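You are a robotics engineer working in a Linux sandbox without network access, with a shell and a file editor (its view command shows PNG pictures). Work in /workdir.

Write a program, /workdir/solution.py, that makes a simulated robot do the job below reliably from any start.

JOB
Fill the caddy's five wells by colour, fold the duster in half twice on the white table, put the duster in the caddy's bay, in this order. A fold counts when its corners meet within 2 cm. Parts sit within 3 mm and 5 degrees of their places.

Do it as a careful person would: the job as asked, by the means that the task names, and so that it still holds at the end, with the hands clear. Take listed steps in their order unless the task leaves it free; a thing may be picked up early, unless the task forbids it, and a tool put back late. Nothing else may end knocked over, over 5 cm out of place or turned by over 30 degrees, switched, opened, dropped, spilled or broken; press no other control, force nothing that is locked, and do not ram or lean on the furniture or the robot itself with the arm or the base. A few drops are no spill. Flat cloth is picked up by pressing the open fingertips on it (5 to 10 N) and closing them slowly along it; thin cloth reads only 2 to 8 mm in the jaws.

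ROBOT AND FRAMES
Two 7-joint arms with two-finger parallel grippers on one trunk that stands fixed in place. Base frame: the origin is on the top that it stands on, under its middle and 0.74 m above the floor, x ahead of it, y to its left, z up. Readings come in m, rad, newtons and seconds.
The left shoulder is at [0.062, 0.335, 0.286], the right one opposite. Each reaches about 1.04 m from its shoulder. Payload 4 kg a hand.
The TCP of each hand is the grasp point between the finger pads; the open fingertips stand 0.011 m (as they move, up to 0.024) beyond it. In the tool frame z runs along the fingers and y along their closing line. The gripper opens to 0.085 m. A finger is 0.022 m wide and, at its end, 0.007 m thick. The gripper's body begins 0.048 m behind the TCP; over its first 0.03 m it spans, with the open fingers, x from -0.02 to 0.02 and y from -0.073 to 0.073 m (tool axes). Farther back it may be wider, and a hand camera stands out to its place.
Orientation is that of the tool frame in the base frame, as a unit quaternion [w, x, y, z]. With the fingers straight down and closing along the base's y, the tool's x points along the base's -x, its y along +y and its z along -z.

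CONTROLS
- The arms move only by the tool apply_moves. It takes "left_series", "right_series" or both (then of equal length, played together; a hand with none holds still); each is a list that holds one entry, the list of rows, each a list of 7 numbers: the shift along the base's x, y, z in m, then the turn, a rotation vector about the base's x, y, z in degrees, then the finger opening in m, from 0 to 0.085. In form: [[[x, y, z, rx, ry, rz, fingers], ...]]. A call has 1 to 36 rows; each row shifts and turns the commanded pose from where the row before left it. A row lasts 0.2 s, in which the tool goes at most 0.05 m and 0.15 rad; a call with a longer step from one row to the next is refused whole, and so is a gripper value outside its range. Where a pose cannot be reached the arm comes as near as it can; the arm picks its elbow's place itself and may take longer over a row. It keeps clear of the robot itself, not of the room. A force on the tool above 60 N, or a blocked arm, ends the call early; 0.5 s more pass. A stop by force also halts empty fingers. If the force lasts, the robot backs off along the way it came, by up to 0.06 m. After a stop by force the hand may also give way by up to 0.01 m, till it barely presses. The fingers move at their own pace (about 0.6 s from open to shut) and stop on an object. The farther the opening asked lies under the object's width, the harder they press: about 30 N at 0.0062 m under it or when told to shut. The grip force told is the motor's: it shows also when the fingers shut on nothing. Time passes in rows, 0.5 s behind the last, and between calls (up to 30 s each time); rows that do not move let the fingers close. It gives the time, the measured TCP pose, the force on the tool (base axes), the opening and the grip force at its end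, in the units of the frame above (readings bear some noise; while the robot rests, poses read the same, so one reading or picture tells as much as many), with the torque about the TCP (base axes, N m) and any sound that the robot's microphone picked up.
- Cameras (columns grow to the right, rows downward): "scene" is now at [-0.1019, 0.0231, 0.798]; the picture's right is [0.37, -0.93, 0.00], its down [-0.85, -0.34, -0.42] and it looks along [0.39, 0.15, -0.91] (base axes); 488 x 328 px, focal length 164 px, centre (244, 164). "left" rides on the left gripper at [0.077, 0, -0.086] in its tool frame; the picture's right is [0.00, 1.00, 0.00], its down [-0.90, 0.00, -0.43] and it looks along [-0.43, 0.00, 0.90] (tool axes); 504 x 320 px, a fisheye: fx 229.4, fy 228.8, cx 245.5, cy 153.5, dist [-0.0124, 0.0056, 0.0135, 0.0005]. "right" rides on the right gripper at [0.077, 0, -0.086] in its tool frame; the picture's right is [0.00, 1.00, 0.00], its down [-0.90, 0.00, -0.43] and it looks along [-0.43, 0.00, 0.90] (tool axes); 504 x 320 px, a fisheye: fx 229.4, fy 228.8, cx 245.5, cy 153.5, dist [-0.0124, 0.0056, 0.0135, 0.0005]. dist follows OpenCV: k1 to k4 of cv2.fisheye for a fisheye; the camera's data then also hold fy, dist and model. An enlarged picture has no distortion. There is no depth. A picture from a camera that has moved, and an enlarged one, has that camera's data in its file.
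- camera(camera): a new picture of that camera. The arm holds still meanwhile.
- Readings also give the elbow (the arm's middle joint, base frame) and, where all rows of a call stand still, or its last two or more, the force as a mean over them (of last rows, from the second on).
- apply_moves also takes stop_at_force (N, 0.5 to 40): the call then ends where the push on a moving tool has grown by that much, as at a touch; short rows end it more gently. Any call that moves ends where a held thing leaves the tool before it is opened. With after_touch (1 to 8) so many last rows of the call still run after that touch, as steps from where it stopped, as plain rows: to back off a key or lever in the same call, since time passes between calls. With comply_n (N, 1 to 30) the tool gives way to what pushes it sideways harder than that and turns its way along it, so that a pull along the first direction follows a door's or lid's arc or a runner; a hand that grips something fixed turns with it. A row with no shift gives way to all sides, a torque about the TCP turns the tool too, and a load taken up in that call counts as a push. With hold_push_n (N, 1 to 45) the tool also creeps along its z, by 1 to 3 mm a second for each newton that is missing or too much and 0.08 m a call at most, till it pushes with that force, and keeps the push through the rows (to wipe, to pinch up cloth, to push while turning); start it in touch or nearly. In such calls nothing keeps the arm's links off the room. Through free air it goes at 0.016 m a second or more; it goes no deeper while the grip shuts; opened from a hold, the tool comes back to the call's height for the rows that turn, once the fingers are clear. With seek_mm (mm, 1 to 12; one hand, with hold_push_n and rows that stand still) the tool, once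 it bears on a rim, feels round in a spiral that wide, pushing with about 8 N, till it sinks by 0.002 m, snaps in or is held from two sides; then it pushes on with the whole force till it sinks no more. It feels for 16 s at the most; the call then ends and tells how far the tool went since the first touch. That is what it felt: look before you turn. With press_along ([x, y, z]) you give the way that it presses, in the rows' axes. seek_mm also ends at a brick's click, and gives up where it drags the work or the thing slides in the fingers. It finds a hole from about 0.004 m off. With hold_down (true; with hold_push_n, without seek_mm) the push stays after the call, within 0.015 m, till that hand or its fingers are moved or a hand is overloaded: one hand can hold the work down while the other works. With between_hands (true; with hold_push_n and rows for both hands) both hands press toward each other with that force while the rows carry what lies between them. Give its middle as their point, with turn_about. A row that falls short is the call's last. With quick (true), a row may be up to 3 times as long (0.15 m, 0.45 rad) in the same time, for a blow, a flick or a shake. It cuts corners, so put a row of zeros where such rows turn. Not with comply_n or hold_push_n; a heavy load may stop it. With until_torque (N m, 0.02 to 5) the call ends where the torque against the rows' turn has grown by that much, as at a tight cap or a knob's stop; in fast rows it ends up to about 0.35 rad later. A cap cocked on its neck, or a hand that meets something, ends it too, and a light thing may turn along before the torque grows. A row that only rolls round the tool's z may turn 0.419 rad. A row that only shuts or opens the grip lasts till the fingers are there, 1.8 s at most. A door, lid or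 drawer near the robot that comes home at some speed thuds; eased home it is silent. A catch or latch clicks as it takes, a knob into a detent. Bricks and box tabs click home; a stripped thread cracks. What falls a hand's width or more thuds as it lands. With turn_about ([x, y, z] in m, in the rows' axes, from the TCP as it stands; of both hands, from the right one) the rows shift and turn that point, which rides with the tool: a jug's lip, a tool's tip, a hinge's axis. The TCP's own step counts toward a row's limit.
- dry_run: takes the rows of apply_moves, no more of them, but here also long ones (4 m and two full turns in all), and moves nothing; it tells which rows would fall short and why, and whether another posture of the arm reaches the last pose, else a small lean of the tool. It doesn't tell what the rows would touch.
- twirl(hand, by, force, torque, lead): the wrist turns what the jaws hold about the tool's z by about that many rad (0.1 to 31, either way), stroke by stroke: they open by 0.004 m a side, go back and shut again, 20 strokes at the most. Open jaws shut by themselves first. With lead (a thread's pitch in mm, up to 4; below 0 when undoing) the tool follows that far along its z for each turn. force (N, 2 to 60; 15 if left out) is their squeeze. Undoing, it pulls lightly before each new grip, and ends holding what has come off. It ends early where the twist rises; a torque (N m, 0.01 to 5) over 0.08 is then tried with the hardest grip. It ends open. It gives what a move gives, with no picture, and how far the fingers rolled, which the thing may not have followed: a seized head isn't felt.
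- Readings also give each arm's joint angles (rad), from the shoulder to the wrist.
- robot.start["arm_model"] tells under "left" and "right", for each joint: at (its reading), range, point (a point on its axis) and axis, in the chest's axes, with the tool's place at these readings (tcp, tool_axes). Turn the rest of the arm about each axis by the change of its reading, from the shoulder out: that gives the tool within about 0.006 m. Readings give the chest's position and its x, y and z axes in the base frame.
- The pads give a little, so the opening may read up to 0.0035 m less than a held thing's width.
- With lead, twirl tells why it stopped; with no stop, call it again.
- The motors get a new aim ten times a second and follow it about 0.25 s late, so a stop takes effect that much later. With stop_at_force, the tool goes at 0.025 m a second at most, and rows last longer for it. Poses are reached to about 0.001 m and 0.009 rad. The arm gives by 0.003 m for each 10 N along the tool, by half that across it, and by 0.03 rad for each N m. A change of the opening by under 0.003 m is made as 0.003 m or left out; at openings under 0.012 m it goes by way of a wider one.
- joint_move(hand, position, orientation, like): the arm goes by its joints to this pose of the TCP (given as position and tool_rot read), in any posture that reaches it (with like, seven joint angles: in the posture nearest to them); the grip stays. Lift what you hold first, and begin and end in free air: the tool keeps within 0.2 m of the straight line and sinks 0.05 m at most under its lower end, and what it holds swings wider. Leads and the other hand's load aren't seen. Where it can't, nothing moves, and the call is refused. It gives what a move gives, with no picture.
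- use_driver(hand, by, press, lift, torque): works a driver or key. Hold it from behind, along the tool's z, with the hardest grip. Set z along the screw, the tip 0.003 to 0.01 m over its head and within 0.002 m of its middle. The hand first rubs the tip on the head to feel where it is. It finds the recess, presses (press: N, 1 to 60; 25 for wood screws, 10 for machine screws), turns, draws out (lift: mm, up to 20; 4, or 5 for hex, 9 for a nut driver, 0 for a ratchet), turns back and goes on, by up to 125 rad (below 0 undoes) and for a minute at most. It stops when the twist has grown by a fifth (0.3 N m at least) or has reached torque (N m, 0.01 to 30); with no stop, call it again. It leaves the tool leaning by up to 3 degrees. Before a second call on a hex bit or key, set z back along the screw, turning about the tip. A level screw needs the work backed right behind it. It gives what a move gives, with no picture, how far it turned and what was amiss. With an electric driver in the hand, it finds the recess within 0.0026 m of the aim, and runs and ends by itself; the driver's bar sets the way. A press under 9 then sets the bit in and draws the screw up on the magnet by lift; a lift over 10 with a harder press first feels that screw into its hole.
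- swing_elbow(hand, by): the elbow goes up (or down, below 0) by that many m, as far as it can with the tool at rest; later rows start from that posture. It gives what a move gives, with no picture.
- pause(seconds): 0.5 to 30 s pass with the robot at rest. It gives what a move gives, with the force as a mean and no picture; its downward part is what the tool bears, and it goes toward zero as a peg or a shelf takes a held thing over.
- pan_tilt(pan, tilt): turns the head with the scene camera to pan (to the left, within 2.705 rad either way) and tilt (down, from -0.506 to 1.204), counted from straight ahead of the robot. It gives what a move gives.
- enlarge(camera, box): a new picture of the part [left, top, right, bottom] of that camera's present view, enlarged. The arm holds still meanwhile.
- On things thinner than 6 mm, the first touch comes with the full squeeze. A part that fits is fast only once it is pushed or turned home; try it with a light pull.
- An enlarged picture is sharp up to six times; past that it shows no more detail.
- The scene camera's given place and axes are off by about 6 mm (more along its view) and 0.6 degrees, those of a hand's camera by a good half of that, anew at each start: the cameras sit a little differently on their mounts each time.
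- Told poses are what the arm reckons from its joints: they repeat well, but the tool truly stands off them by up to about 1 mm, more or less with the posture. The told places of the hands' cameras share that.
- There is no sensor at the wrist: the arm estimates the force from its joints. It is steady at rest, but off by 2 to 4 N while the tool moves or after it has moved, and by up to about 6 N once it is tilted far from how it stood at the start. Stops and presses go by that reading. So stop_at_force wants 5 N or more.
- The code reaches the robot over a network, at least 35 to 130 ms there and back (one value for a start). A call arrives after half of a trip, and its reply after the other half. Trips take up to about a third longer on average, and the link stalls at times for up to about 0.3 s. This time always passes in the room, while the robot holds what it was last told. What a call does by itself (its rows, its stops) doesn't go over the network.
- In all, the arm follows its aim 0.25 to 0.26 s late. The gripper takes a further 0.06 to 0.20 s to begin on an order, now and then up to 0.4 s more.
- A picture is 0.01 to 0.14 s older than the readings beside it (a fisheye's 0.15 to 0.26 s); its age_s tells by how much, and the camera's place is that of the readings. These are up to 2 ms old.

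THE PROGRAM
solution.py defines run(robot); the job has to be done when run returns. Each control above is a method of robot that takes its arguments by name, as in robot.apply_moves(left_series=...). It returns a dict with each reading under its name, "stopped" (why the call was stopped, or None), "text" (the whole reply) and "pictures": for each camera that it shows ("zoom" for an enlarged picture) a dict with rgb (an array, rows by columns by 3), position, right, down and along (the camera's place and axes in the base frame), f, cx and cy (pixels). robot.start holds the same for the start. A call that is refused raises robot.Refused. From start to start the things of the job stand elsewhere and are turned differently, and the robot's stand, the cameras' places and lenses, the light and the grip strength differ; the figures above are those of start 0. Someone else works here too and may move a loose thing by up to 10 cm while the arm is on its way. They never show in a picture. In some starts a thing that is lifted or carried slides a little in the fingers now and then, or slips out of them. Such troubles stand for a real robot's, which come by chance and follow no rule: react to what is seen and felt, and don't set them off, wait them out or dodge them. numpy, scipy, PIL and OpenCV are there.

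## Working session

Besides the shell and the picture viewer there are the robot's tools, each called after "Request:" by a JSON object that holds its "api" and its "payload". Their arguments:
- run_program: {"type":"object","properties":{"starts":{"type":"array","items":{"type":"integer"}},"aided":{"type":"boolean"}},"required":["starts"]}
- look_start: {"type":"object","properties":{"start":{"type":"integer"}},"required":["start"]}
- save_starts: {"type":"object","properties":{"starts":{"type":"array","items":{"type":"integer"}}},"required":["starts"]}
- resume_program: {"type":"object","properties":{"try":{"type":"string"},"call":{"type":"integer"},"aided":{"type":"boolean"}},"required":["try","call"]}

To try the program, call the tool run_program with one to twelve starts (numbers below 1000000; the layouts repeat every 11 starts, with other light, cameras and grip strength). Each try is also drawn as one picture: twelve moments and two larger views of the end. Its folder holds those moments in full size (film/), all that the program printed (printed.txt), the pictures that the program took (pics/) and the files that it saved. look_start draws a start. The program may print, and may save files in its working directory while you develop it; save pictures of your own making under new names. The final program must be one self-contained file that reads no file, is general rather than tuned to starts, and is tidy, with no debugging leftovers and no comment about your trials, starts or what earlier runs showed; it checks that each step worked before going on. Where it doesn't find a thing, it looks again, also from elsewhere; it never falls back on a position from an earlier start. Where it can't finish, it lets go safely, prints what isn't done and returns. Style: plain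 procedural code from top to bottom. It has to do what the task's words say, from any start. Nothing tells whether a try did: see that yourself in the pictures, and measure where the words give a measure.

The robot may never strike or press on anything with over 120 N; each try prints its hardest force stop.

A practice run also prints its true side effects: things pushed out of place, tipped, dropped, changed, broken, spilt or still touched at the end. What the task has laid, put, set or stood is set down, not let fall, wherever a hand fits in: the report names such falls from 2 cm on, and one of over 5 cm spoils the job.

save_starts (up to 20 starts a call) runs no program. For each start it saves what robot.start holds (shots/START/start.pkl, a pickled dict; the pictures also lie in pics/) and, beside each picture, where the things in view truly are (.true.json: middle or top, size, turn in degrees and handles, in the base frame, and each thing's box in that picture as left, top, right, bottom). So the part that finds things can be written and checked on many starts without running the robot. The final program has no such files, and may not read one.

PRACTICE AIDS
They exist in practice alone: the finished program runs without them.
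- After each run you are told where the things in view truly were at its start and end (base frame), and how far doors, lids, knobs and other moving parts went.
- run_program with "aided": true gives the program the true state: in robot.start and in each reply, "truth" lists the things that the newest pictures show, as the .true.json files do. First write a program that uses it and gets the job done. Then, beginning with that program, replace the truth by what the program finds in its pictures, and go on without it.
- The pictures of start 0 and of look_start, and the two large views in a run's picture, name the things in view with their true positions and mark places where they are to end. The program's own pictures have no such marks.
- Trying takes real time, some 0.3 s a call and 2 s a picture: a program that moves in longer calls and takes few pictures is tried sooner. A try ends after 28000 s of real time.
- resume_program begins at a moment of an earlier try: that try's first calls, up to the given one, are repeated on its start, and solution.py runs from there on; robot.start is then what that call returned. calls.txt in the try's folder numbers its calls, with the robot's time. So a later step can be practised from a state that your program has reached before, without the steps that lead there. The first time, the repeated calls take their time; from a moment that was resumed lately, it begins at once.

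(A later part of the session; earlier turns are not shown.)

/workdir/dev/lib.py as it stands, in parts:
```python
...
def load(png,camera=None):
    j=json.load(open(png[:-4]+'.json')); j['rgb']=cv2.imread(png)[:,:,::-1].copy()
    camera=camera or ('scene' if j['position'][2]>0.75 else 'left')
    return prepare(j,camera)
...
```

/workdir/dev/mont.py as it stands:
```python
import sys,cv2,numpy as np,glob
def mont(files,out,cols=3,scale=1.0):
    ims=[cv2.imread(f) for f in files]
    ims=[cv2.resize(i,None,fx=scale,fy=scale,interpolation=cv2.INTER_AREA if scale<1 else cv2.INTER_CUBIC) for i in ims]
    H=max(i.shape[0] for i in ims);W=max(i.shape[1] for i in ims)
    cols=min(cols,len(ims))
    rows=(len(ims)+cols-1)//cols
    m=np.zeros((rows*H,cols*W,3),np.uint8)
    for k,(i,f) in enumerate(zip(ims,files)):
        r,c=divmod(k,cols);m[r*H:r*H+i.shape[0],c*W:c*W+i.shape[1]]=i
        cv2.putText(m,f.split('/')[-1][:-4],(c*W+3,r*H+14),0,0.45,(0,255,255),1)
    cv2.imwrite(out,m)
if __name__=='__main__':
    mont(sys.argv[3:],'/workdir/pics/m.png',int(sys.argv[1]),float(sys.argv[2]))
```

View /workdir/pics/m.png

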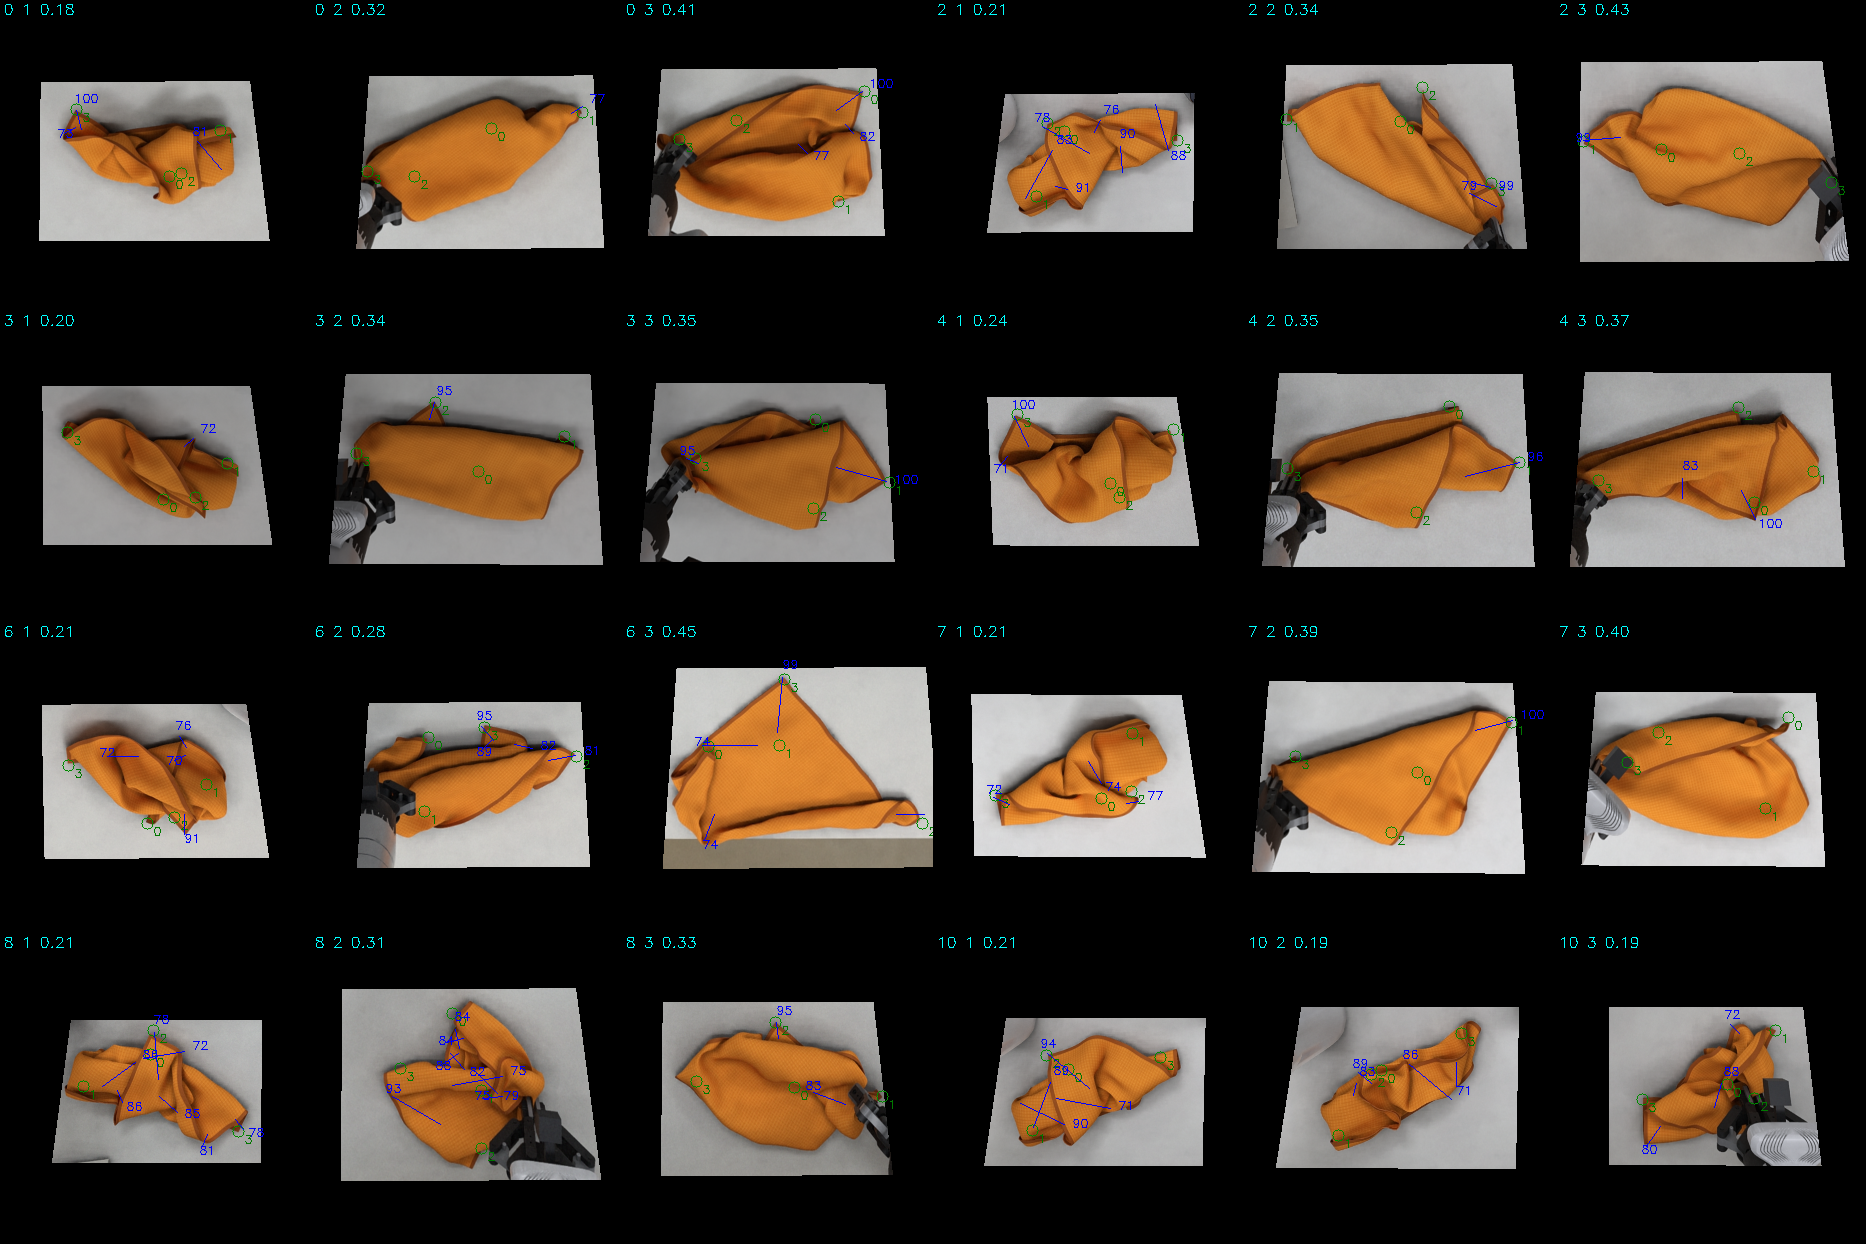

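```bash
cd /workdir; ls runs/066_start4 runs/055_start4 | head -50; cat dev/c3.py; cat runs/066_start4/log.txt | cut -c1-220; for d in 053 054 055 056; do echo == $d; cut -c1-200 runs/${d}_start4/log.txt | head -20; done
```

```text
runs/055_start4:
at425.pkl
calls.txt
end.pkl
film
film.png
log.txt
pics
printed.txt
s01.pk
s01_seen.png
s02.pk
s02_pack.png
solution.py
truth.jsonl

runs/066_start4:
at425.pkl
calls.txt
end.pkl
film
film.png
log.txt
pics
printed.txt
s01.pk
s01_seen.png
s02.pk
s02_held.png
s03.pk
s03_raised.png
s04.pk
s04_hang.png
s05.pk
s05_half.png
s06.pk
s06_hover.png
s07.pk
s07_hover.png
s08.pk
s08_pack.png
solution.py
truth.jsonl
def tell(tag):
    look("scene"); c = true_corners() * 1000; d = np.linalg.norm(c[:, None] - c, axis=2)
    trace(tag, c.round().astype(int).tolist(), "dist", np.sort(d[np.triu_indices(4, 1)]).round().astype(int).tolist(), width("left"), width("right"))
_lines = open("/workdir/dev/param.txt").read().strip().split("\n")
P = eval(_lines[0]); open("/workdir/dev/param.txt", "w").write("\n".join(_lines[1:] or _lines))
def gather(hand, pose, out, push, drift=0.5, rows=10):
    touch({hand: pose}, None); now = S["aim"][hand]
    play({hand: np.array([changed(now, -out * drift * pose[6] * s, opening=pose[6] * (1 - s)) for s in np.append([0] * 3, np.linspace(0, 1, rows))])}, hold_push_n=push, press_along=[0, 0, -1])
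    rest()
def experiment():
    trace(P)
    seen = see_duster(0.005); corners = neat(seen, toward(180), 1); hand = "left"; trace(corners); tell("start")
    k = 0 if corners[0][1] > corners[1][1] else 1
    back, own = corners[k], corners[3 - k]
    out = unit(corners[k] + corners[3 - k] - corners[1 - k] - corners[2 + k])
    end = back + (own - back) * P.get("share", 0.5)
    w = P["w"]; inner = P["rim"] + w
    pose = min(pinch_poses(hand, end - out * (inner - w / 2), heading(out), w), key=lambda p: abs(p[3] - bearing(hand, p)))
    gather(hand, pose, out, P["push"]); tell("pinched"); shot("held", hand, around(measured(hand), 0.1, 0, 0.03))
    g = S["aim"][hand].copy(); L = SIDE - inner + TIPS
    q = np.array([0.3, 0.09]); fwd = out
    def to(u, z): return make_pose(q + u * fwd, z, g[3], g[4], g[5], 0.0)
    move(hand, changed(g, -0.01 * out, z=0.06), step=0.012); rest(); tell("raised"); shot("raised", hand, around(measured(hand), 0.1, 0, 0.06))
    move(hand, changed(g, -0.12 * out, z=0.2), changed(g, -0.2 * out, z=L + 0.02), to(P["start"], L + 0.02), step=0.02); rest(1.5); tell("hang")
    shot("hang", "scene", around(measured(hand)[:2], 0.13, 0.0, 0.28))
    move(hand, *[to(u, L - dz) for u, dz in P["down"]], step=0.015); rest(); tell("half"); shot("half", "scene", around(q - 0.08 * fwd, 0.17, 0, 0.1))
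    c = true_corners(); low = c[np.argsort(c[:, 2])[:2]]; now = S["aim"][hand]
    aim = low[:, :2].mean(0) + (end - own) - inner * fwd; trace("aim", aim - q)
    q = aim
    move(hand, *[to(u, z) for u, z in P["back"]], step=0.012); rest(); tell("hover"); shot("hover", hand, around(q + 0.03 * fwd, 0.11, 0, 0.0)); shot("hover", "scene", around(q - 0.03 * fwd, 0.15, 0, 0.05))
    c = true_corners(); low = c[np.argsort(-c[:, :2] @ fwd)[:2]]
    q = low[:, :2].mean(0) + (end - own) - inner * fwd; trace("aim", q - aim)
    move(hand, to(0, 0.036), step=0.006); move(hand, to(0, 0.01), step=0.004, stop_at_force=5); tell("down")
    spread_fingers({hand: P["open"] / 2 * fwd}, P["open"], P["push2"]); tell("free")
    park(hand); shot("pack", "scene", around(q - 0.03 * fwd, 0.14)); tell("pack")
[423 739s] restored /workdir/runs/051_start4/at423.pkl
[423 739s] {'w': 0.06, 'rim': 0.008, 'push': 12, 'start': 0.05, 'down': ((0.04, 0.0), (-0.02, 0.02), (-0.09, 0.07), (-0.17, 0.14)), 'back': ((-0.07, 0.11), (-0.03, 0.07), (0, 0.042)), 'open': 0.08, 'push2': 8}
[425 739s] TRUE 1 seen [[376, 153, 2], [379, 149, 1], [363, -164, 5], [366, -156, 7]] 0.51 dist [5, 9, 305, 309, 313, 317]
[425 739s] neat 1 [0.312  0.1511 0.3165 0.1513] 0.5077
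[425 739s] [[ 0.2254  0.1576]
 [ 0.2125 -0.1541]
 [ 0.3632 -0.1647]
 [ 0.3765  0.1515]]
[426 739s] start [[376, 153, 2], [379, 149, 1], [363, -164, 5], [366, -156, 7]] dist [5, 9, 305, 309, 313, 317] 0.08 0.0804
[434 752s] pinched [[368, 126, 1], [373, 121, 1], [363, -162, 4], [365, -155, 7]] dist [7, 8, 276, 281, 283, 288] 0.0116 0.0804
[435 752s] shot 2 held [[0.368, 0.126, 0.001], [0.373, 0.121, 0.001], [0.363, -0.162, 0.004], [0.365, -0.155, 0.007]] 0.45 0.023
[438 754s] raised [[346, 124, 8], [363, 124, 1], [363, -162, 4], [365, -155, 7]] dist [8, 18, 279, 280, 286, 287] 0.0112 0.0804
[439 754s] shot 3 raised [[0.346, 0.124, 0.008], [0.363, 0.124, 0.001], [0.363, -0.162, 0.004], [0.365, -0.155, 0.007]] 0.44 0.048
[442 763s] hang [[351, 172, 221], [313, 161, 57], [346, 45, 3], [360, 100, 3]] dist [57, 94, 132, 169, 230, 252] 0.0112 0.0804
[443 763s] shot 4 hang [[0.35, 0.172, 0.221], [0.313, 0.161, 0.057], [0.346, 0.045, 0.003], [0.36, 0.1, 0.003]] 0.16 0.271
[446 770s] half [[345, -46, 67], [293, 93, 23], [348, 44, 2], [358, 92, 2]] dist [49, 68, 77, 111, 153, 155] 0.0112 0.0804
[447 770s] shot 5 half [[0.345, -0.046, 0.067], [0.293, 0.093, 0.023], [0.348, 0.044, 0.002], [0.358, 0.092, 0.002]] 0.27 0.111
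[447 770s] aim [-0.0254 -0.0869]
[450 774s] hover [[296, -2, 11], [293, 92, 23], [348, 44, 2], [358, 92, 2]] dist [49, 68, 70, 76, 95, 113] 0.0116 0.0804
[451 774s] shot 6 hover [[0.297, -0.002, 0.011], [0.293, 0.092, 0.023], [0.348, 0.044, 0.002], [0.358, 0.092, 0.002]] 0.24 0.042
[452 774s] shot 7 hover [[0.296, -0.002, 0.011], [0.293, 0.092, 0.023], [0.348, 0.044, 0.002], [0.358, 0.092, 0.002]] 0.24 0.042
[452 774s] aim [-0.0275  0.024 ]
[455 777s] down [[271, 16, 8], [273, 107, 20], [332, 47, 2], [347, 93, 2]] dist [48, 69, 77, 86, 92, 108] 0.0116 0.0804
[458 783s] free [[272, 25, 9], [269, 125, 17], [330, 54, 1], [345, 96, 2]] dist [45, 65, 83, 95, 100, 102] 0.08 0.0804
[461 788s] shot 8 pack [[0.272, 0.025, 0.009], [0.269, 0.125, 0.017], [0.33, 0.054, 0.001], [0.345, 0.096, 0.002]] 0.24 0.038
[462 788s] pack [[272, 25, 9], [269, 125, 17], [330, 54, 1], [345, 96, 2]] dist [45, 65, 83, 95, 100, 102] 0.08 0.0804
[462 788s] END wall 971.0884 cpu 1.3807
== 053
[423 739s] restored /workdir/runs/051_start4/at423.pkl
[425 739s] TRUE 1 seen [[376, 153, 2], [379, 149, 1], [363, -164, 5], [366, -156, 7]] 0.51 dist [5, 9, 305, 309, 313, 317]
[425 739s] neat 1 [0.312  0.151  0.3165 0.1516] 0.5077
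[425 739s] plan 0.0285 2.344 [0. 1.] [0.315  0.0725] {'right': array([176.8167,  10.    ,   0.    ]), 'left': array([-3.1833,  7.    ,  0.    ])}
[429 748s] unmoved 0 7231
[433 756s] pinched [('right', np.float64(0.0268), 0.0036)]
[436 759s] lifted [[-4, 4, 3], [0, 0, 1], [-14, -285, 3], [-11, -277, 7]] 0-1 [-4, 4, 2] 3-2 [3, 8, 4] 289 0.08 0.0036
[440 765s] shot 2 tent [[0.35, 0.137, 0.003], [0.355, 0.134, 0.001], [0.339, -0.149, 0.003], [0.342, -0.142, 0.007]] 0.43 0.066
[447 779s] pinched [('left', np.float64(0.0273), 0.006)]
[448 779s] shut [[-2, 2, 2], [0, 0, 1], [-16, -257, 3], [-11, -246, 8]] 0-1 [-2, 2, 1] 3-2 [5, 11, 5] 259 0.006 0.0036
[449 779s] shot 3 shut [[0.361, 0.121, 0.002], [0.363, 0.119, 0.001], [0.347, -0.138, 0.003], [0.352, -0.127, 0.008]] 0.4 0.066
[452 782s] level [[-2, 3, 3], [0, 0, 1], [-21, -244, 4], [-14, -229, 6]] 0-1 [-2, 3, 2] 3-2 [7, 15, 2] 247 0.0052 0.0036
[455 786s] hang [[-2, 3, 39], [0, 0, 40], [-13, -17, 18], [-2, -24, 46]] 0-1 [-2, 3, -1] 3-2 [11, -7, 28] 31 0.0052 0.0036
[459 793s] free [[-1, 3, 1], [0, 0, 3], [-15, -29, 1], [-4, -4, 9]] 0-1 [-1, 3, -2] 3-2 [11, 25, 8] 34 0.022 0.0216
[460 796s] NOTE ['right hand out of reach, approached as far as the arm can: row 4 (row 4: joint 6 at its end (1 is at the shoulder); short by 0.014 m and 0.0 rad)']
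[461 796s] shot 4 pack [[0.395, -0.062, 0.001], [0.396, -0.065, 0.003], [0.381, -0.094, 0.001], [0.392, -0.069, 0.009]] 0.27 0.019
[461 796s] END wall 241.6085 cpu 1.2932
== 054
[423 739s] restored /workdir/runs/051_start4/at423.pkl
[425 739s] TRUE 1 seen [[376, 153, 2], [379, 149, 1], [363, -164, 5], [366, -156, 7]] 0.51 dist [5, 9, 305, 309, 313, 317]
[425 739s] neat 1 [0.312  0.151  0.3165 0.1516] 0.5077
[425 739s] plan 0.0285 2.344 [0. 1.] [0.315  0.0725] {'right': array([176.8167,  10.    ,   0.    ]), 'left': array([-3.1833,  7.    ,  0.    ])}
[429 748s] unmoved 0 7209
[433 756s] pinched [('right', np.float64(0.0273), 0.004)]
[439 782s] clamp 0.004 0.0036
[444 793s] laid True [0.004, 0.004]
[457 820s] free [[-4, 4, 1], [0, 0, 4], [15, -1, 7], [28, 27, 8]] 0-1 [-4, 4, -3] 3-2 [13, 28, 1] 40 0.022 0.022
[458 820s] shot 2 pack [[0.357, -0.092, 0.001], [0.361, -0.096, 0.004], [0.376, -0.097, 0.007], [0.389, -0.069, 0.008]] 0.28 0.031
[458 820s] END wall 264.1296 cpu 1.5245
== 055
[423 739s] restored /workdir/runs/051_start4/at423.pkl
[425 739s] TRUE 1 seen [[376, 153, 2], [379, 149, 1], [363, -164, 5], [366, -156, 7]] 0.51 dist [5, 9, 305, 309, 313, 317]
[425 739s] neat 1 [0.312  0.151  0.3165 0.1516] 0.5077
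[425 739s] plan 0.0285 2.344 [0. 1.] [0.315  0.0725] {'right': array([176.8167,  10.    ,   0.    ]), 'left': array([-3.1833,  7.    ,  0.    ])}
[429 748s] unmoved 0 7206
[433 760s] pinched [('right', np.float64(0.0268), 0.002)]
[439 773s] clamp 0.0024 0.002
[444 784s] laid True [0.002, 0.0024]
[457 810s] free [[64, -66, 1], [0, 0, 1], [-66, -113, 6], [119, -40, 5]] 0-1 [64, -66, 0] 3-2 [185, 73, -1] 198 0.022 0.022
[458 810s] shot 2 pack [[0.338, -0.095, 0.001], [0.274, -0.029, 0.001], [0.208, -0.142, 0.006], [0.393, -0.069, 0.005]] 0.33 0.038
[458 810s] END wall 110.1252 cpu 1.1986
== 056
[423 739s] restored /workdir/runs/051_start4/at423.pkl
[425 739s] TRUE 1 seen [[376, 153, 2], [379, 149, 1], [363, -164, 5], [366, -156, 7]] 0.51 dist [5, 9, 305, 309, 313, 317]
[425 739s] neat 1 [0.312  0.151  0.3165 0.1516] 0.5077
[425 739s] plan 0.0284 2.344 [0. 1.] [0.315  0.0725] {'right': array([176.8167,  10.    ,   0.    ]), 'left': array([-3.1833,  7.    ,  0.    ])}
[425 739s] [[ 0.2254  0.1576]
 [ 0.2126 -0.1541]
 [ 0.3632 -0.1647]
 [ 0.3769  0.1514]]
[429 748s] unmoved 0 7233
[433 755s] pinched [('right', np.float64(0.0267), 0.004)]
[439 773s] clamp 0.0048 0.0036
[444 784s] laid True [0.0036, 0.0044]
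[457 813s] free [[-2, 8, 1], [0, 0, 3], [3, -1, 6], [7, 12, 9]] 0-1 [-2, 8, -2] 3-2 [4, 13, 3] 15 0.022 0.022
[458 813s] shot 2 pack [[0.381, -0.072, 0.001], [0.383, -0.08, 0.003], [0.386, -0.081, 0.006], [0.39, -0.068, 0.009]] 0.27 0.02
[460 813s] TRUE 3 seen [[381, -72, 1], [383, -80, 3], [386, -81, 6], [390, -68, 9]] 0.27 dist [4, 8, 11, 13, 14, 15]
[460 813s] neat 2 [0.1545 0.1555 0.1642 0.1643] 0.2654
[460 813s] bay plan [0.0015 1.    ] 50 {'right': array([  0.2514,   0.0664,   0.025 , 135.    ,   0.    ,   0.    ,   0.036 ]), 'left': array([  0.3124,   0.074 ,   0.04  ,   0.    ,  10.    , -50.   
[464 820s] unmoved 0 4644
[468 832s] pinched [('right', np.float64(0.0276), 0.004)]
[474 853s] clamp 0.004 0.0016
```

```bash
cd /workdir; python3 - <<'E'
import json,glob
for s in range(11):
    f=glob.glob(f'shots/{s}/**/*scene*.true.json',recursive=True)
    d=json.load(open(f[0]))
    d=d if isinstance(d,list) else d.get('things',d)
    print(s,[(t['name'][:9],[round(x,2) for x in (t.get('middle') or t.get('top') or [0,0])[:2]]) for t in d if 'well' not in t['name']])
E
```

```text
0 [('glue stic', [0, 0]), ('oil bottl', [0, 0]), ('nozzle tu', [0, 0]), ('paste bot', [0, 0]), ('grease po', [0, 0]), ('duster', [0, 0]), ('white tab', [0.09, 0.2]), ("caddy's b", [0.27, 0.53]), ('care cadd', [0, 0])]
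1 [('glue stic', [0, 0]), ('oil bottl', [0, 0]), ('nozzle tu', [0, 0]), ('paste bot', [0, 0]), ('grease po', [0, 0]), ('duster', [0, 0]), ('white tab', [0.14, 0.2]), ("caddy's b", [0.32, 0.53]), ('care cadd', [0, 0])]
2 [('glue stic', [0, 0]), ('oil bottl', [0, 0]), ('nozzle tu', [0, 0]), ('paste bot', [0, 0]), ('grease po', [0, 0]), ('duster', [0, 0]), ('white tab', [0.26, -0.25]), ("caddy's b", [0.08, -0.57]), ('leaflet', [0, 0])]
3 [('glue stic', [0, 0]), ('oil bottl', [0, 0]), ('nozzle tu', [0, 0]), ('paste bot', [0, 0]), ('grease po', [0, 0]), ('duster', [0, 0]), ('white tab', [0.09, 0.2]), ("caddy's b", [0.27, 0.53]), ('care cadd', [0, 0])]
4 [('glue stic', [0, 0]), ('oil bottl', [0, 0]), ('nozzle tu', [0, 0]), ('paste bot', [0, 0]), ('grease po', [0, 0]), ('duster', [0, 0]), ('white tab', [0.14, 0.25]), ("caddy's b", [0.32, 0.57]), ('care cadd', [0, 0])]
5 [('glue stic', [0, 0]), ('oil bottl', [0, 0]), ('nozzle tu', [0, 0]), ('paste bot', [0, 0]), ('grease po', [0, 0]), ('duster', [0, 0]), ('white tab', [0.09, 0.2]), ("caddy's b", [0.27, 0.53]), ('care cadd', [0, 0])]
6 [('glue stic', [0, 0]), ('oil bottl', [0, 0]), ('nozzle tu', [0, 0]), ('paste bot', [0, 0]), ('grease po', [0, 0]), ('duster', [0, 0]), ('white tab', [0.09, 0.2]), ("caddy's b", [0.27, 0.53]), ('care cadd', [0, 0])]
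7 [('glue stic', [0, 0]), ('oil bottl', [0, 0]), ('nozzle tu', [0, 0]), ('paste bot', [0, 0]), ('grease po', [0, 0]), ('duster', [0, 0]), ('white tab', [0.09, 0.2]), ("caddy's b", [0.27, 0.53]), ('care cadd', [0, 0])]
8 [('glue stic', [0, 0]), ('oil bottl', [0, 0]), ('nozzle tu', [0, 0]), ('paste bot', [0, 0]), ('grease po', [0, 0]), ('duster', [0, 0]), ('white tab', [0.26, -0.25]), ("caddy's b", [0.08, -0.57]), ('leaflet', [0, 0]), ('care cadd', [0, 0])]
9 [('glue stic', [0, 0]), ('oil bottl', [0, 0]), ('nozzle tu', [0, 0]), ('paste bot', [0, 0]), ('grease po', [0, 0]), ('duster', [0, 0]), ('white tab', [0.14, 0.3]), ("caddy's b", [0.32, 0.62]), ('care cadd', [0, 0])]
10 [('glue stic', [0, 0]), ('oil bottl', [0, 0]), ('nozzle tu', [0, 0]), ('paste bot', [0, 0]), ('grease po', [0, 0]), ('duster', [0, 0]), ('white tab', [0.26, -0.25]), ("caddy's b", [0.08, -0.57]), ('leaflet', [0, 0])]
```

```bash
cd /workdir; for d in runs/03[0-9]_* runs/04* runs/05[0-2]*; do echo "== $d"; grep -E "pinched|clamp|shot|laid|free|TRUE" $d/log.txt | sed 's/np.float64//g' | cut -c1-170 | tail -7; done 2>/dev/null | head -190
```

```text
== runs/030_start4
[15 490s] shot 1 open [[0.287, 0.167, 0.001], [0.285, 0.16, 0.004], [0.264, -0.146, 0.001], [0.28, -0.129, 0.001]] 0.5 0.012
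[18 494s] shot 2 shut [[0.287, 0.167, 0.001], [0.285, 0.16, 0.004], [0.264, -0.146, 0.001], [0.28, -0.129, 0.001]] 0.5 0.012
[26 504s] shot 3 open [[0.287, 0.167, 0.001], [0.285, 0.16, 0.004], [0.264, -0.146, 0.001], [0.28, -0.129, 0.001]] 0.5 0.012
[29 513s] shot 4 shut [[0.287, 0.167, 0.001], [0.285, 0.16, 0.004], [0.264, -0.146, 0.001], [0.28, -0.129, 0.001]] 0.5 0.012
[40 529s] shot 5 up2 [[0.377, 0.061, 0.001], [0.37, 0.044, 0.002], [0.394, -0.037, 0.001], [0.384, -0.006, 0.001]] 0.14 0.185
[43 536s] shot 6 down2 [[0.407, 0.005, 0.001], [0.352, 0.027, 0.001], [0.36, -0.074, 0.017], [0.376, -0.036, 0.001]] 0.25 0.032
[50 555s] shot 7 flat2 [[0.407, 0.005, 0.001], [0.352, 0.027, 0.001], [0.359, -0.076, 0.014], [0.375, -0.035, 0.001]] 0.26 0.031
== runs/031_start4
[15 490s] shot 1 open [[0.282, 0.166, 0.001], [0.276, 0.15, 0.003], [0.249, -0.122, 0.006], [0.274, -0.124, 0.001]] 0.48 0.055
[18 508s] shot 2 shut [[0.284, 0.164, 0.001], [0.275, 0.141, 0.004], [0.224, -0.069, 0.001], [0.274, -0.125, 0.001]] 0.47 0.054
[26 518s] shot 3 open [[0.284, 0.165, 0.001], [0.275, 0.14, 0.005], [0.222, -0.065, 0.001], [0.274, -0.125, 0.001]] 0.47 0.054
[29 532s] shot 4 shut [[0.284, 0.164, 0.001], [0.267, 0.124, 0.003], [0.216, -0.042, 0.001], [0.273, -0.125, 0.001]] 0.47 0.055
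[40 552s] shot 5 up2 [[0.347, 0.052, 0.001], [0.264, 0.002, 0.046], [0.224, -0.002, 0.123], [0.41, -0.03, 0.001]] 0.17 0.219
[43 559s] shot 6 down2 [[0.353, 0.006, 0.001], [0.245, -0.011, 0.004], [0.21, 0.054, 0.001], [0.434, -0.076, 0.003]] 0.31 0.055
[50 577s] shot 7 flat2 [[0.353, 0.006, 0.001], [0.246, -0.015, 0.001], [0.209, 0.047, 0.001], [0.435, -0.079, 0.005]] 0.35 0.039
== runs/032_start4
[11 483s] shot 1 a [[0.308, 0.167, 0.001], [0.309, 0.16, 0.003], [0.278, -0.147, 0.001], [0.29, -0.13, 0.001]] 0.47 0.019
[20 502s] shot 2 b [[0.296, 0.158, 0.001], [0.298, 0.148, 0.003], [0.259, -0.117, 0.001], [0.276, -0.108, 0.001]] 0.44 0.024
[23 506s] shot 3 up2 [[0.299, 0.028, 0.001], [0.281, 0.028, 0.031], [0.274, 0.001, 0.041], [0.302, 0.006, 0.04]] 0.08 0.188
[26 513s] shot 4 down2 [[0.302, -0.062, 0.001], [0.272, -0.027, 0.001], [0.258, -0.011, 0.002], [0.297, -0.02, 0.004]] 0.25 0.028
[33 532s] shot 5 flat2 [[0.308, -0.071, 0.001], [0.276, -0.038, 0.001], [0.262, -0.024, 0.001], [0.301, -0.03, 0.004]] 0.28 0.034
== runs/033_start4
[21 489s] shot 4 b [[0.316, 0.148, 0.001], [0.315, 0.141, 0.003], [0.293, -0.132, 0.001], [0.305, -0.115, 0.001]] 0.41 0.082
[25 492s] shot 5 a [[0.319, 0.145, 0.001], [0.318, 0.139, 0.003], [0.298, -0.127, 0.001], [0.31, -0.111, 0.001]] 0.39 0.091
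[26 492s] shot 6 b [[0.319, 0.145, 0.001], [0.318, 0.139, 0.003], [0.298, -0.127, 0.001], [0.31, -0.111, 0.001]] 0.39 0.091
[30 494s] shot 7 a [[0.331, 0.122, 0.001], [0.329, 0.115, 0.003], [0.313, -0.101, 0.001], [0.324, -0.085, 0.001]] 0.28 0.125
[31 494s] shot 8 b [[0.331, 0.122, 0.001], [0.329, 0.115, 0.003], [0.313, -0.101, 0.001], [0.324, -0.085, 0.001]] 0.28 0.125
[35 497s] shot 9 a [[0.334, 0.099, 0.001], [0.334, 0.091, 0.003], [0.322, -0.069, 0.001], [0.337, -0.057, 0.001]] 0.25 0.125
[36 497s] shot 10 b [[0.334, 0.099, 0.001], [0.334, 0.091, 0.003], [0.322, -0.069, 0.001], [0.337, -0.057, 0.001]] 0.25 0.125
== runs/034_start4
[14 487s] shot 1 a [[0.315, 0.147, 0.001], [0.314, 0.14, 0.003], [0.292, -0.129, 0.001], [0.304, -0.112, 0.001]] 0.4 0.083
[19 497s] shot 2 open [[0.315, 0.147, 0.001], [0.314, 0.14, 0.003], [0.292, -0.129, 0.001], [0.304, -0.112, 0.001]] 0.41 0.083
[23 516s] shot 3 b [[0.302, 0.117, 0.001], [0.302, 0.11, 0.003], [0.285, -0.107, 0.001], [0.299, -0.092, 0.001]] 0.34 0.083
[27 521s] shot 4 up2 [[0.266, 0.023, 0.057], [0.286, 0.041, 0.067], [0.268, -0.004, 0.06], [0.276, 0.012, 0.067]] 0.1 0.209
[30 528s] shot 5 down2 [[0.257, 0.002, 0.001], [0.282, 0.009, 0.002], [0.253, 0.004, 0.008], [0.259, 0.01, 0.01]] 0.21 0.046
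[38 548s] shot 6 flat2 [[0.255, 0.008, 0.001], [0.281, 0.014, 0.001], [0.251, 0.007, 0.004], [0.257, 0.014, 0.007]] 0.25 0.026
== runs/035_start4
[18 497s] shot 1 open [[0.317, 0.147, 0.001], [0.316, 0.14, 0.003], [0.292, -0.13, 0.001], [0.304, -0.113, 0.001]] 0.41 0.082
[22 506s] shot 2 b [[0.31, 0.132, 0.001], [0.309, 0.125, 0.003], [0.292, -0.123, 0.001], [0.304, -0.107, 0.001]] 0.38 0.082
[25 509s] shot 3 level [[0.29, 0.114, 0.001], [0.289, 0.107, 0.003], [0.274, -0.103, 0.001], [0.286, -0.086, 0.001]] 0.31 0.089
[28 512s] shot 4 up2 [[0.261, 0.012, 0.026], [0.264, 0.018, 0.037], [0.268, -0.008, 0.031], [0.275, 0.004, 0.038]] 0.07 0.191
[31 519s] shot 5 down2 [[0.257, -0.027, 0.001], [0.272, 0.0, 0.001], [0.261, -0.032, 0.012], [0.272, -0.022, 0.003]] 0.23 0.04
[39 539s] shot 6 flat2 [[0.257, -0.027, 0.001], [0.272, 0.0, 0.001], [0.261, -0.033, 0.012], [0.272, -0.022, 0.003]] 0.26 0.019
== runs/036_start4
[6 518s] shot 1 t [[0.254, -0.098, 0.029], [0.256, -0.092, 0.04], [0.26, -0.119, 0.035], [0.267, -0.106, 0.041]] 0.07 0.194
[9 520s] shot 2 t [[0.254, -0.089, 0.006], [0.256, -0.082, 0.017], [0.261, -0.109, 0.012], [0.267, -0.097, 0.018]] 0.07 0.171
[12 521s] shot 3 t [[0.254, -0.078, 0.001], [0.26, -0.058, 0.007], [0.261, -0.086, 0.002], [0.271, -0.08, 0.008]] 0.08 0.16
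[15 522s] shot 4 t [[0.254, -0.078, 0.001], [0.261, -0.047, 0.001], [0.258, -0.087, 0.001], [0.271, -0.077, 0.004]] 0.1 0.151
[18 523s] shot 5 t [[0.254, -0.079, 0.001], [0.265, -0.05, 0.001], [0.256, -0.086, 0.001], [0.271, -0.076, 0.003]] 0.12 0.141
[21 524s] shot 6 t [[0.254, -0.069, 0.001], [0.267, -0.042, 0.001], [0.256, -0.076, 0.001], [0.271, -0.065, 0.003]] 0.14 0.126
[24 526s] shot 7 t [[0.253, -0.066, 0.001], [0.267, -0.042, 0.001], [0.256, -0.074, 0.001], [0.271, -0.063, 0.003]] 0.19 0.098
== runs/037_start4
== runs/038_start4
[555 1025s] pinched [('left', (0.0262), 0.004)]
[559 1040s] laid True [0.004]
[561 1040s] TRUE 26 seen [[373, -3, 1], [307, 192, 5], [290, 177, 31], [308, 13, 1]] 0.35 dist [34, 67, 168, 179, 200, 206]
[565 1056s] laid True [0.004]
[567 1056s] TRUE 27 seen [[255, -34, 51], [335, 164, 18], [332, 191, 30], [353, -4, 12]] 0.25 dist [30, 110, 169, 197, 216, 239]
[575 1074s] pinched [('right', (0.0272), 0.004)]
[582 1092s] laid True [0.004, 0.0036]
== runs/039_start4
[244 384s] laid True [0.0028, 0.0028]
[257 405s] TRUE 2 seen [[383, 157, 1], [384, -157, 1], [388, -159, 5], [364, 139, 31]] 0.51 dist [6, 40, 298, 300, 314, 316]
[265 422s] pinched [('right', (0.0266), 0.0044)]
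[276 452s] laid True [0.004, 0.0044]
[290 475s] TRUE 3 seen [[386, -81, 2], [390, -78, 3], [393, -76, 8], [391, -63, 2]] 0.26 dist [5, 6, 10, 14, 15, 19]
[298 490s] pinched [('left', (0.0271), 0.0036)]
[309 510s] TRUE 4 seen [[398, 491, 10], [388, 489, 9], [412, 517, 11], [394, 493, 7]] 0.27 dist [5, 7, 10, 30, 30, 37]
== runs/040_start4
[319 519s] TRUE 3 seen [[396, -91, 1], [396, -90, 3], [405, -83, 7], [348, -35, 1]] 0.27 dist [2, 12, 13, 73, 74, 75]
[327 531s] pinched [('left', (0.0269), 0.0112)]
[332 535s] shot 4 hang [[0.357, 0.027, 0.014], [0.362, 0.022, 0.015], [0.382, 0.018, 0.026], [0.333, 0.039, 0.032]] 0.08 0.185
[343 560s] TRUE 5 seen [[381, -100, 1], [392, -99, 1], [400, -91, 5], [340, -47, 1]] 0.27 dist [11, 12, 21, 67, 74, 75]
[351 572s] pinched [('left', (0.028), 0.008)]
[356 576s] shot 6 hang [[0.361, 0.021, 0.017], [0.364, 0.019, 0.016], [0.388, 0.001, 0.026], [0.344, 0.037, 0.032]] 0.07 0.182
[367 600s] TRUE 7 seen [[383, -98, 1], [388, -99, 1], [396, -92, 7], [342, -43, 1]] 0.26 dist [5, 12, 16, 69, 72, 73]
== runs/041_start4
[261 412s] shot 1 before [[0.383, 0.157, 0.001], [0.384, -0.157, 0.001], [0.388, -0.159, 0.005], [0.364, 0.139, 0.031]] 0.51 0.031
[265 417s] shot 2 before [[0.383, 0.157, 0.001], [0.384, -0.157, 0.001], [0.388, -0.159, 0.005], [0.364, 0.139, 0.031]] 0.51 0.031
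[279 435s] shot 3 after [[0.389, 0.163, 0.001], [0.386, -0.153, 0.001], [0.391, -0.153, 0.005], [0.39, 0.162, 0.007]] 0.49 0.013
[283 440s] shot 4 after [[0.389, 0.163, 0.001], [0.386, -0.153, 0.001], [0.391, -0.153, 0.005], [0.39, 0.162, 0.007]] 0.49 0.013
[297 487s] shot 5 after [[0.39, 0.16, 0.001], [0.386, -0.153, 0.001], [0.391, -0.153, 0.005], [0.393, 0.161, 0.006]] 0.52 0.012
[301 491s] shot 6 after [[0.39, 0.16, 0.001], [0.386, -0.153, 0.001], [0.391, -0.153, 0.005], [0.393, 0.161, 0.006]] 0.52 0.012
== runs/042_start4
[311 513s] TRUE 1 seen [[390, 160, 1], [386, -153, 1], [391, -153, 5], [393, 161, 6]] 0.52 dist [6, 6, 313, 313, 314, 314]
[319 529s] pinched [('right', (0.0266), 0.0044)]
[330 558s] laid True [0.004, 0.0044]
[343 586s] TRUE 2 seen [[384, -84, 3], [390, -79, 4], [399, -72, 8], [388, -73, 1]] 0.27 dist [7, 8, 12, 12, 13, 20]
[351 605s] pinched [('left', (0.0273), 0.0064)]
[356 610s] shot 3 hang [[0.288, 0.007, 0.077], [0.325, -0.028, 0.08], [0.336, -0.029, 0.089], [0.262, 0.043, 0.052]] 0.14 0.259
[367 631s] TRUE 4 seen [[363, -54, 1], [390, -86, 1], [395, -82, 3], [354, -67, 1]] 0.22 dist [7, 16, 41, 42, 43, 44]
== runs/043_start4
[361 607s] shot 2 hang [[0.382, -0.075, 0.004], [0.389, -0.07, 0.004], [0.397, -0.063, 0.008], [0.387, -0.065, 0.001]] 0.27 0.023
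[365 617s] laid ([[0, 0, 4], [7, 5, 4], [15, 13, 8], [5, 11, 1]], 20)
[373 630s] TRUE 3 seen [[382, -75, 4], [389, -70, 4], [397, -62, 8], [387, -64, 1]] 0.28 dist [7, 9, 12, 12, 12, 20]
[381 647s] pinched [('left', (0.0277), 0.0)]
[386 651s] shot 4 hang [[0.38, -0.067, 0.004], [0.387, -0.062, 0.004], [0.395, -0.054, 0.008], [0.385, -0.057, 0.001]] 0.28 0.023
[390 661s] laid ([[0, 0, 4], [6, 5, 4], [14, 13, 8], [4, 10, 1]], 19)
[398 674s] TRUE 5 seen [[381, -65, 4], [387, -60, 4], [395, -52, 8], [385, -55, 1]] 0.28 dist [6, 8, 11, 12, 13, 20]
== runs/044_start4
[361 604s] shot 2 hang [[0.282, -0.055, 0.021], [0.302, -0.047, 0.021], [0.311, -0.04, 0.021], [0.26, -0.052, 0.019]] 0.07 0.186
[365 612s] laid ([[0, 0, 1], [8, -1, 2], [16, 5, 1], [-20, 10, 1]], 36)
[373 626s] TRUE 3 seen [[403, -97, 1], [411, -98, 2], [419, -92, 1], [383, -87, 1]] 0.25 dist [8, 10, 17, 22, 30, 36]
[381 644s] pinched [('left', (0.0276), 0.0028)]
[386 646s] shot 4 hang [[0.387, -0.105, 0.002], [0.394, -0.106, 0.004], [0.402, -0.101, 0.003], [0.368, -0.094, 0.001]] 0.26 0.019
[390 656s] laid ([[0, 0, 2], [7, -1, 4], [15, 4, 3], [-19, 11, 1]], 34)
[398 670s] TRUE 5 seen [[387, -105, 2], [394, -106, 4], [402, -101, 3], [368, -94, 1]] 0.26 dist [7, 9, 16, 22, 29, 35]
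== runs/045_start4
[348 586s] TRUE 1 seen [[384, -84, 3], [390, -79, 4], [399, -72, 8], [388, -73, 1]] 0.27 dist [7, 8, 12, 12, 13, 20]
[356 603s] pinched [('left', (0.0273), 0.0)]
[367 619s] shot 2 bay [[0.382, -0.075, 0.004], [0.388, -0.07, 0.005], [0.396, -0.06, 0.009], [0.387, -0.064, 0.001]] 0.28 0.024
== runs/046_start4
[397 679s] pinched [('right', (0.0266), 0.0048)]
[403 686s] shot 6 near [[0.366, -0.086, 0.001], [0.368, -0.092, 0.003], [0.374, -0.088, 0.005], [0.364, -0.048, 0.001]] 0.22 0.081
[406 690s] shot 7 in [[0.366, -0.086, 0.001], [0.368, -0.092, 0.003], [0.374, -0.089, 0.005], [0.364, -0.048, 0.001]] 0.21 0.08
[409 703s] clamp 0.0048 ([[0, 0, 1], [2, -5, 3], [8, -3, 5], [0, 39, 1]], 44)
[418 717s] shot 8 hang [[0.356, 0.019, 0.019], [0.357, 0.013, 0.018], [0.369, 0.001, 0.025], [0.353, 0.034, 0.03]] 0.07 0.181
[422 726s] laid ([[0, 0, 1], [-1, -4, 3], [9, -5, 5], [1, 29, 1]], 35)
[430 735s] TRUE 9 seen [[374, -100, 1], [373, -104, 3], [383, -105, 5], [375, -71, 1]] 0.25 dist [5, 10, 11, 29, 33, 35]
== runs/047_start4
[10 654s] shot 1 bay [[0.378, 0.497, 0.008], [0.38, 0.499, 0.009], [0.384, 0.503, 0.012], [0.382, 0.506, 0.006]] 0.26 0.018
== runs/048_start4
[11 656s] shot 1 bay [[0.383, 0.472, 0.007], [0.385, 0.474, 0.008], [0.389, 0.477, 0.009], [0.349, 0.521, 0.005]] 0.26 0.025
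== runs/049_start4
[252 405s] laid True [0.0024]
[258 412s] TRUE 2 seen [[319, -215, 6], [400, 74, 1], [240, -7, 1], [325, 43, 12]] 0.33 dist [82, 99, 179, 223, 258, 300]
[266 425s] pinched [('left', (0.0261), 0.0016)]
[270 439s] laid True [0.0008]
[272 439s] TRUE 3 seen [[330, -57, 1], [286, 180, 1], [343, 31, 1], [287, -176, 32]] 0.44 dist [89, 130, 160, 217, 241, 357]
[275 445s] laid False [0.0]
[283 457s] TRUE 4 seen [[332, 193, 2], [305, 235, 1], [284, 212, 2], [304, -21, 31]] 0.33 dist [31, 50, 52, 218, 236, 258]
== runs/050_start2
== runs/051_start4
[431 756s] pinched [('right', (0.0265), 0.004)]
[437 768s] clamp 0.0048 0.0036
[442 780s] laid True [0.0036, 0.0044]
[455 804s] TRUE 9 seen [[381, -73, 1], [383, -80, 3], [388, -81, 6], [393, -67, 9]] 0.27 dist [6, 8, 12, 15, 16, 17]
[463 819s] pinched [('right', (0.0275), 0.002)]
[469 835s] clamp 0.0028 0.002
[481 861s] TRUE 10 seen [[374, 469, 8], [373, 469, 10], [368, 472, 16], [377, 492, 14]] 0.26 dist [2, 8, 10, 22, 24, 24]
== runs/052_start4
[425 739s] TRUE 1 seen [[376, 153, 2], [379, 149, 1], [363, -164, 5], [366, -156, 7]] 0.51 dist [5, 9, 305, 309, 313, 317]
[433 755s] pinched [('right', (0.0266), 0.004)]
[434 755s] pinched [[361, 152, 3], [365, 148, 1], [348, -162, 4], [351, -155, 7]] 0-1 [-4, 4, 2] 3-2 [3, 7, 3] 314 0.08 0.004
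[441 764s] shot 2 tent [[0.344, 0.126, 0.003], [0.348, 0.122, 0.001], [0.33, -0.14, 0.003], [0.334, -0.132, 0.007]] 0.39 0.084
[445 767s] shot 3 in [[0.344, 0.125, 0.003], [0.348, 0.122, 0.001], [0.33, -0.14, 0.003], [0.333, -0.132, 0.007]] 0.39 0.084
[449 773s] shot 4 shut [[0.345, 0.122, 0.002], [0.348, 0.12, 0.001], [0.34, -0.126, 0.003], [0.342, -0.118, 0.007]] 0.37 0.084
[470 792s] free [[385, -73, 1], [384, -82, 3], [388, -82, 6], [393, -68, 11]] 0-1 [1, 9, -2] 3-2 [5, 14, 5] 18 0.0216 0.0216
```

```bash
cd /workdir; python3 - <<'E'
import json,glob,re
f=glob.glob('shots/2/**/*scene*.true.json',recursive=True)
d=json.load(open(f[0])); d=d if isinstance(d,list) else d.get('things',d)
print(d[0]); print([t for t in d if t['name']=='duster'])
for s in range(11):
    f=glob.glob(f'shots/{s}/**/*scene*.true.json',recursive=True)
    d=json.load(open(f[0])); d=d if isinstance(d,list) else d.get('things',d)
    print(s,[[round(x,2) for x in [v for k,v in t.items() if isinstance(v,list) and len(v)==3][0][:2]] for t in d[:6]])
import collections
for d in sorted(glob.glob('runs/065_*')):
    prev=''
    out=[]
    for l in open(d+'/log.txt'):
        if 'below' in l: prev='F1'
        elif 'neat 1' in l: prev='F2'
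        elif 'neat 2' in l: prev='BAY'
        elif 'TRUE' in l: prev='S'
        elif 'pinched' in l or 'clamp' in l:
            w=[round(float(x)*1000,1) for x in re.findall(r', ([\d.]+)\)',l)] if 'pinched' in l else ['cl']+[round(float(x)*1000,1) for x in l.split('clamp')[1].split()]
            if prev!='S': out.append((prev,w))
    print(d,out)
E
```

```text
{'name': 'glue stick', 'centre': [0.101, 0.189, 0.046], 'size': [0.025, 0.025, 0.092], 'yaw': -61.0, 'tilt': 0, 'foot_top_z': [0.0, 0.092], 'box': [159, 198, 176, 211]}
[{'name': 'duster', 'centre': [0.121, -0.193, 0.019], 'corners': [[0.056, -0.055, 0.011], [0.137, -0.287, 0.024], [0.196, -0.256, 0.027], [0.1, -0.056, 0.001]], 'top_z': 0.051, 'own_corners': [[0.087, -0.216, 0.001], [0.179, -0.256, 0.001], [0.076, -0.241, 0.001], [0.1, -0.056, 0.001]], 'lies_open': 0.21, 'box': [240, 145, 299, 198]}]
0 [[0.2, -0.16], [0.32, -0.17], [0.34, 0.06], [0.3, 0.06], [0.15, -0.23], [0.21, 0.15]]
1 [[0.16, -0.01], [0.27, -0.2], [0.39, 0.03], [0.24, -0.14], [0.34, -0.16], [0.31, 0.16]]
2 [[0.1, 0.19], [0.39, -0.03], [0.08, 0.02], [0.19, 0.01], [0.3, 0.18], [0.12, -0.19]]
3 [[0.17, -0.19], [0.35, -0.26], [0.2, -0.1], [0.14, -0.12], [0.17, -0.03], [0.24, 0.19]]
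4 [[0.23, -0.04], [0.36, 0.07], [0.07, -0.2], [0.39, -0.23], [0.19, 0.04], [0.29, 0.25]]
5 [[0.4, -0.11], [0.14, -0.07], [0.06, -0.19], [0.29, -0.05], [0.36, -0.2], [0.19, 0.18]]
6 [[0.19, -0.19], [0.14, -0.02], [0.19, -0.25], [0.3, -0.02], [0.25, -0.22], [0.19, 0.2]]
7 [[0.26, -0.22], [0.28, -0.04], [0.12, -0.14], [0.34, -0.03], [0.24, -0.11], [0.24, 0.22]]
8 [[0.05, 0.07], [0.04, -0.1], [0.02, 0.17], [0.14, 0.09], [0.17, 0.22], [0.18, -0.2]]
9 [[0.41, 0.01], [0.28, 0.03], [0.09, 0.1], [0.12, -0.14], [0.22, -0.14], [0.3, 0.26]]
10 [[0.1, 0.21], [0.02, 0.09], [0.34, 0.06], [0.19, 0.1], [0.3, -0.06], [0.17, -0.21]]
runs/065_start0 [('F1', [2.4, 4.4]), ('F2', [3.6]), ('F2', ['cl', 6.0, 3.6]), ('BAY', [6.8])]
runs/065_start1 []
runs/065_start10 []
runs/065_start2 [('F1', [2.5, 2.5]), ('F2', [3.2]), ('F1', [2.5, 2.5]), ('F2', [4.0]), ('F2', [4.7])]
runs/065_start3 []
runs/065_start4 [('F1', [4.0, 3.6]), ('F2', [4.8]), ('F2', ['cl', 10.4, 4.4]), ('BAY', [3.2])]
runs/065_start5 []
runs/065_start6 [('F1', [2.4, 6.0]), ('F2', [4.3]), ('F2', ['cl', 2.4, 3.6]), ('F2', ['cl', 4.8, 3.6])]
runs/065_start7 [('F1', [3.6, 2.8]), ('F2', [3.6]), ('F2', ['cl', 11.2, 3.6])]
runs/065_start8 [('F1', [2.3, 2.1]), ('F2', [2.1, 1.7]), ('F1', [2.3, 2.3]), ('F2', [4.0])]
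runs/065_start9 []
```

```bash
cd /workdir; python3 dev/mont.py 3 1.0 runs/065_start4/s02_seen.png runs/065_start4/s04_seen.png runs/065_start3/s07_seen.png runs/065_start6/s05_seen.png runs/065_start7/s21_seen.png runs/065_start2/s05_seen.png; python3 -c "
import cv2;print(cv2.imread('/workdir/runs/065_start4/s02_seen.png').shape)"
```

```text
(328, 488, 3)
```

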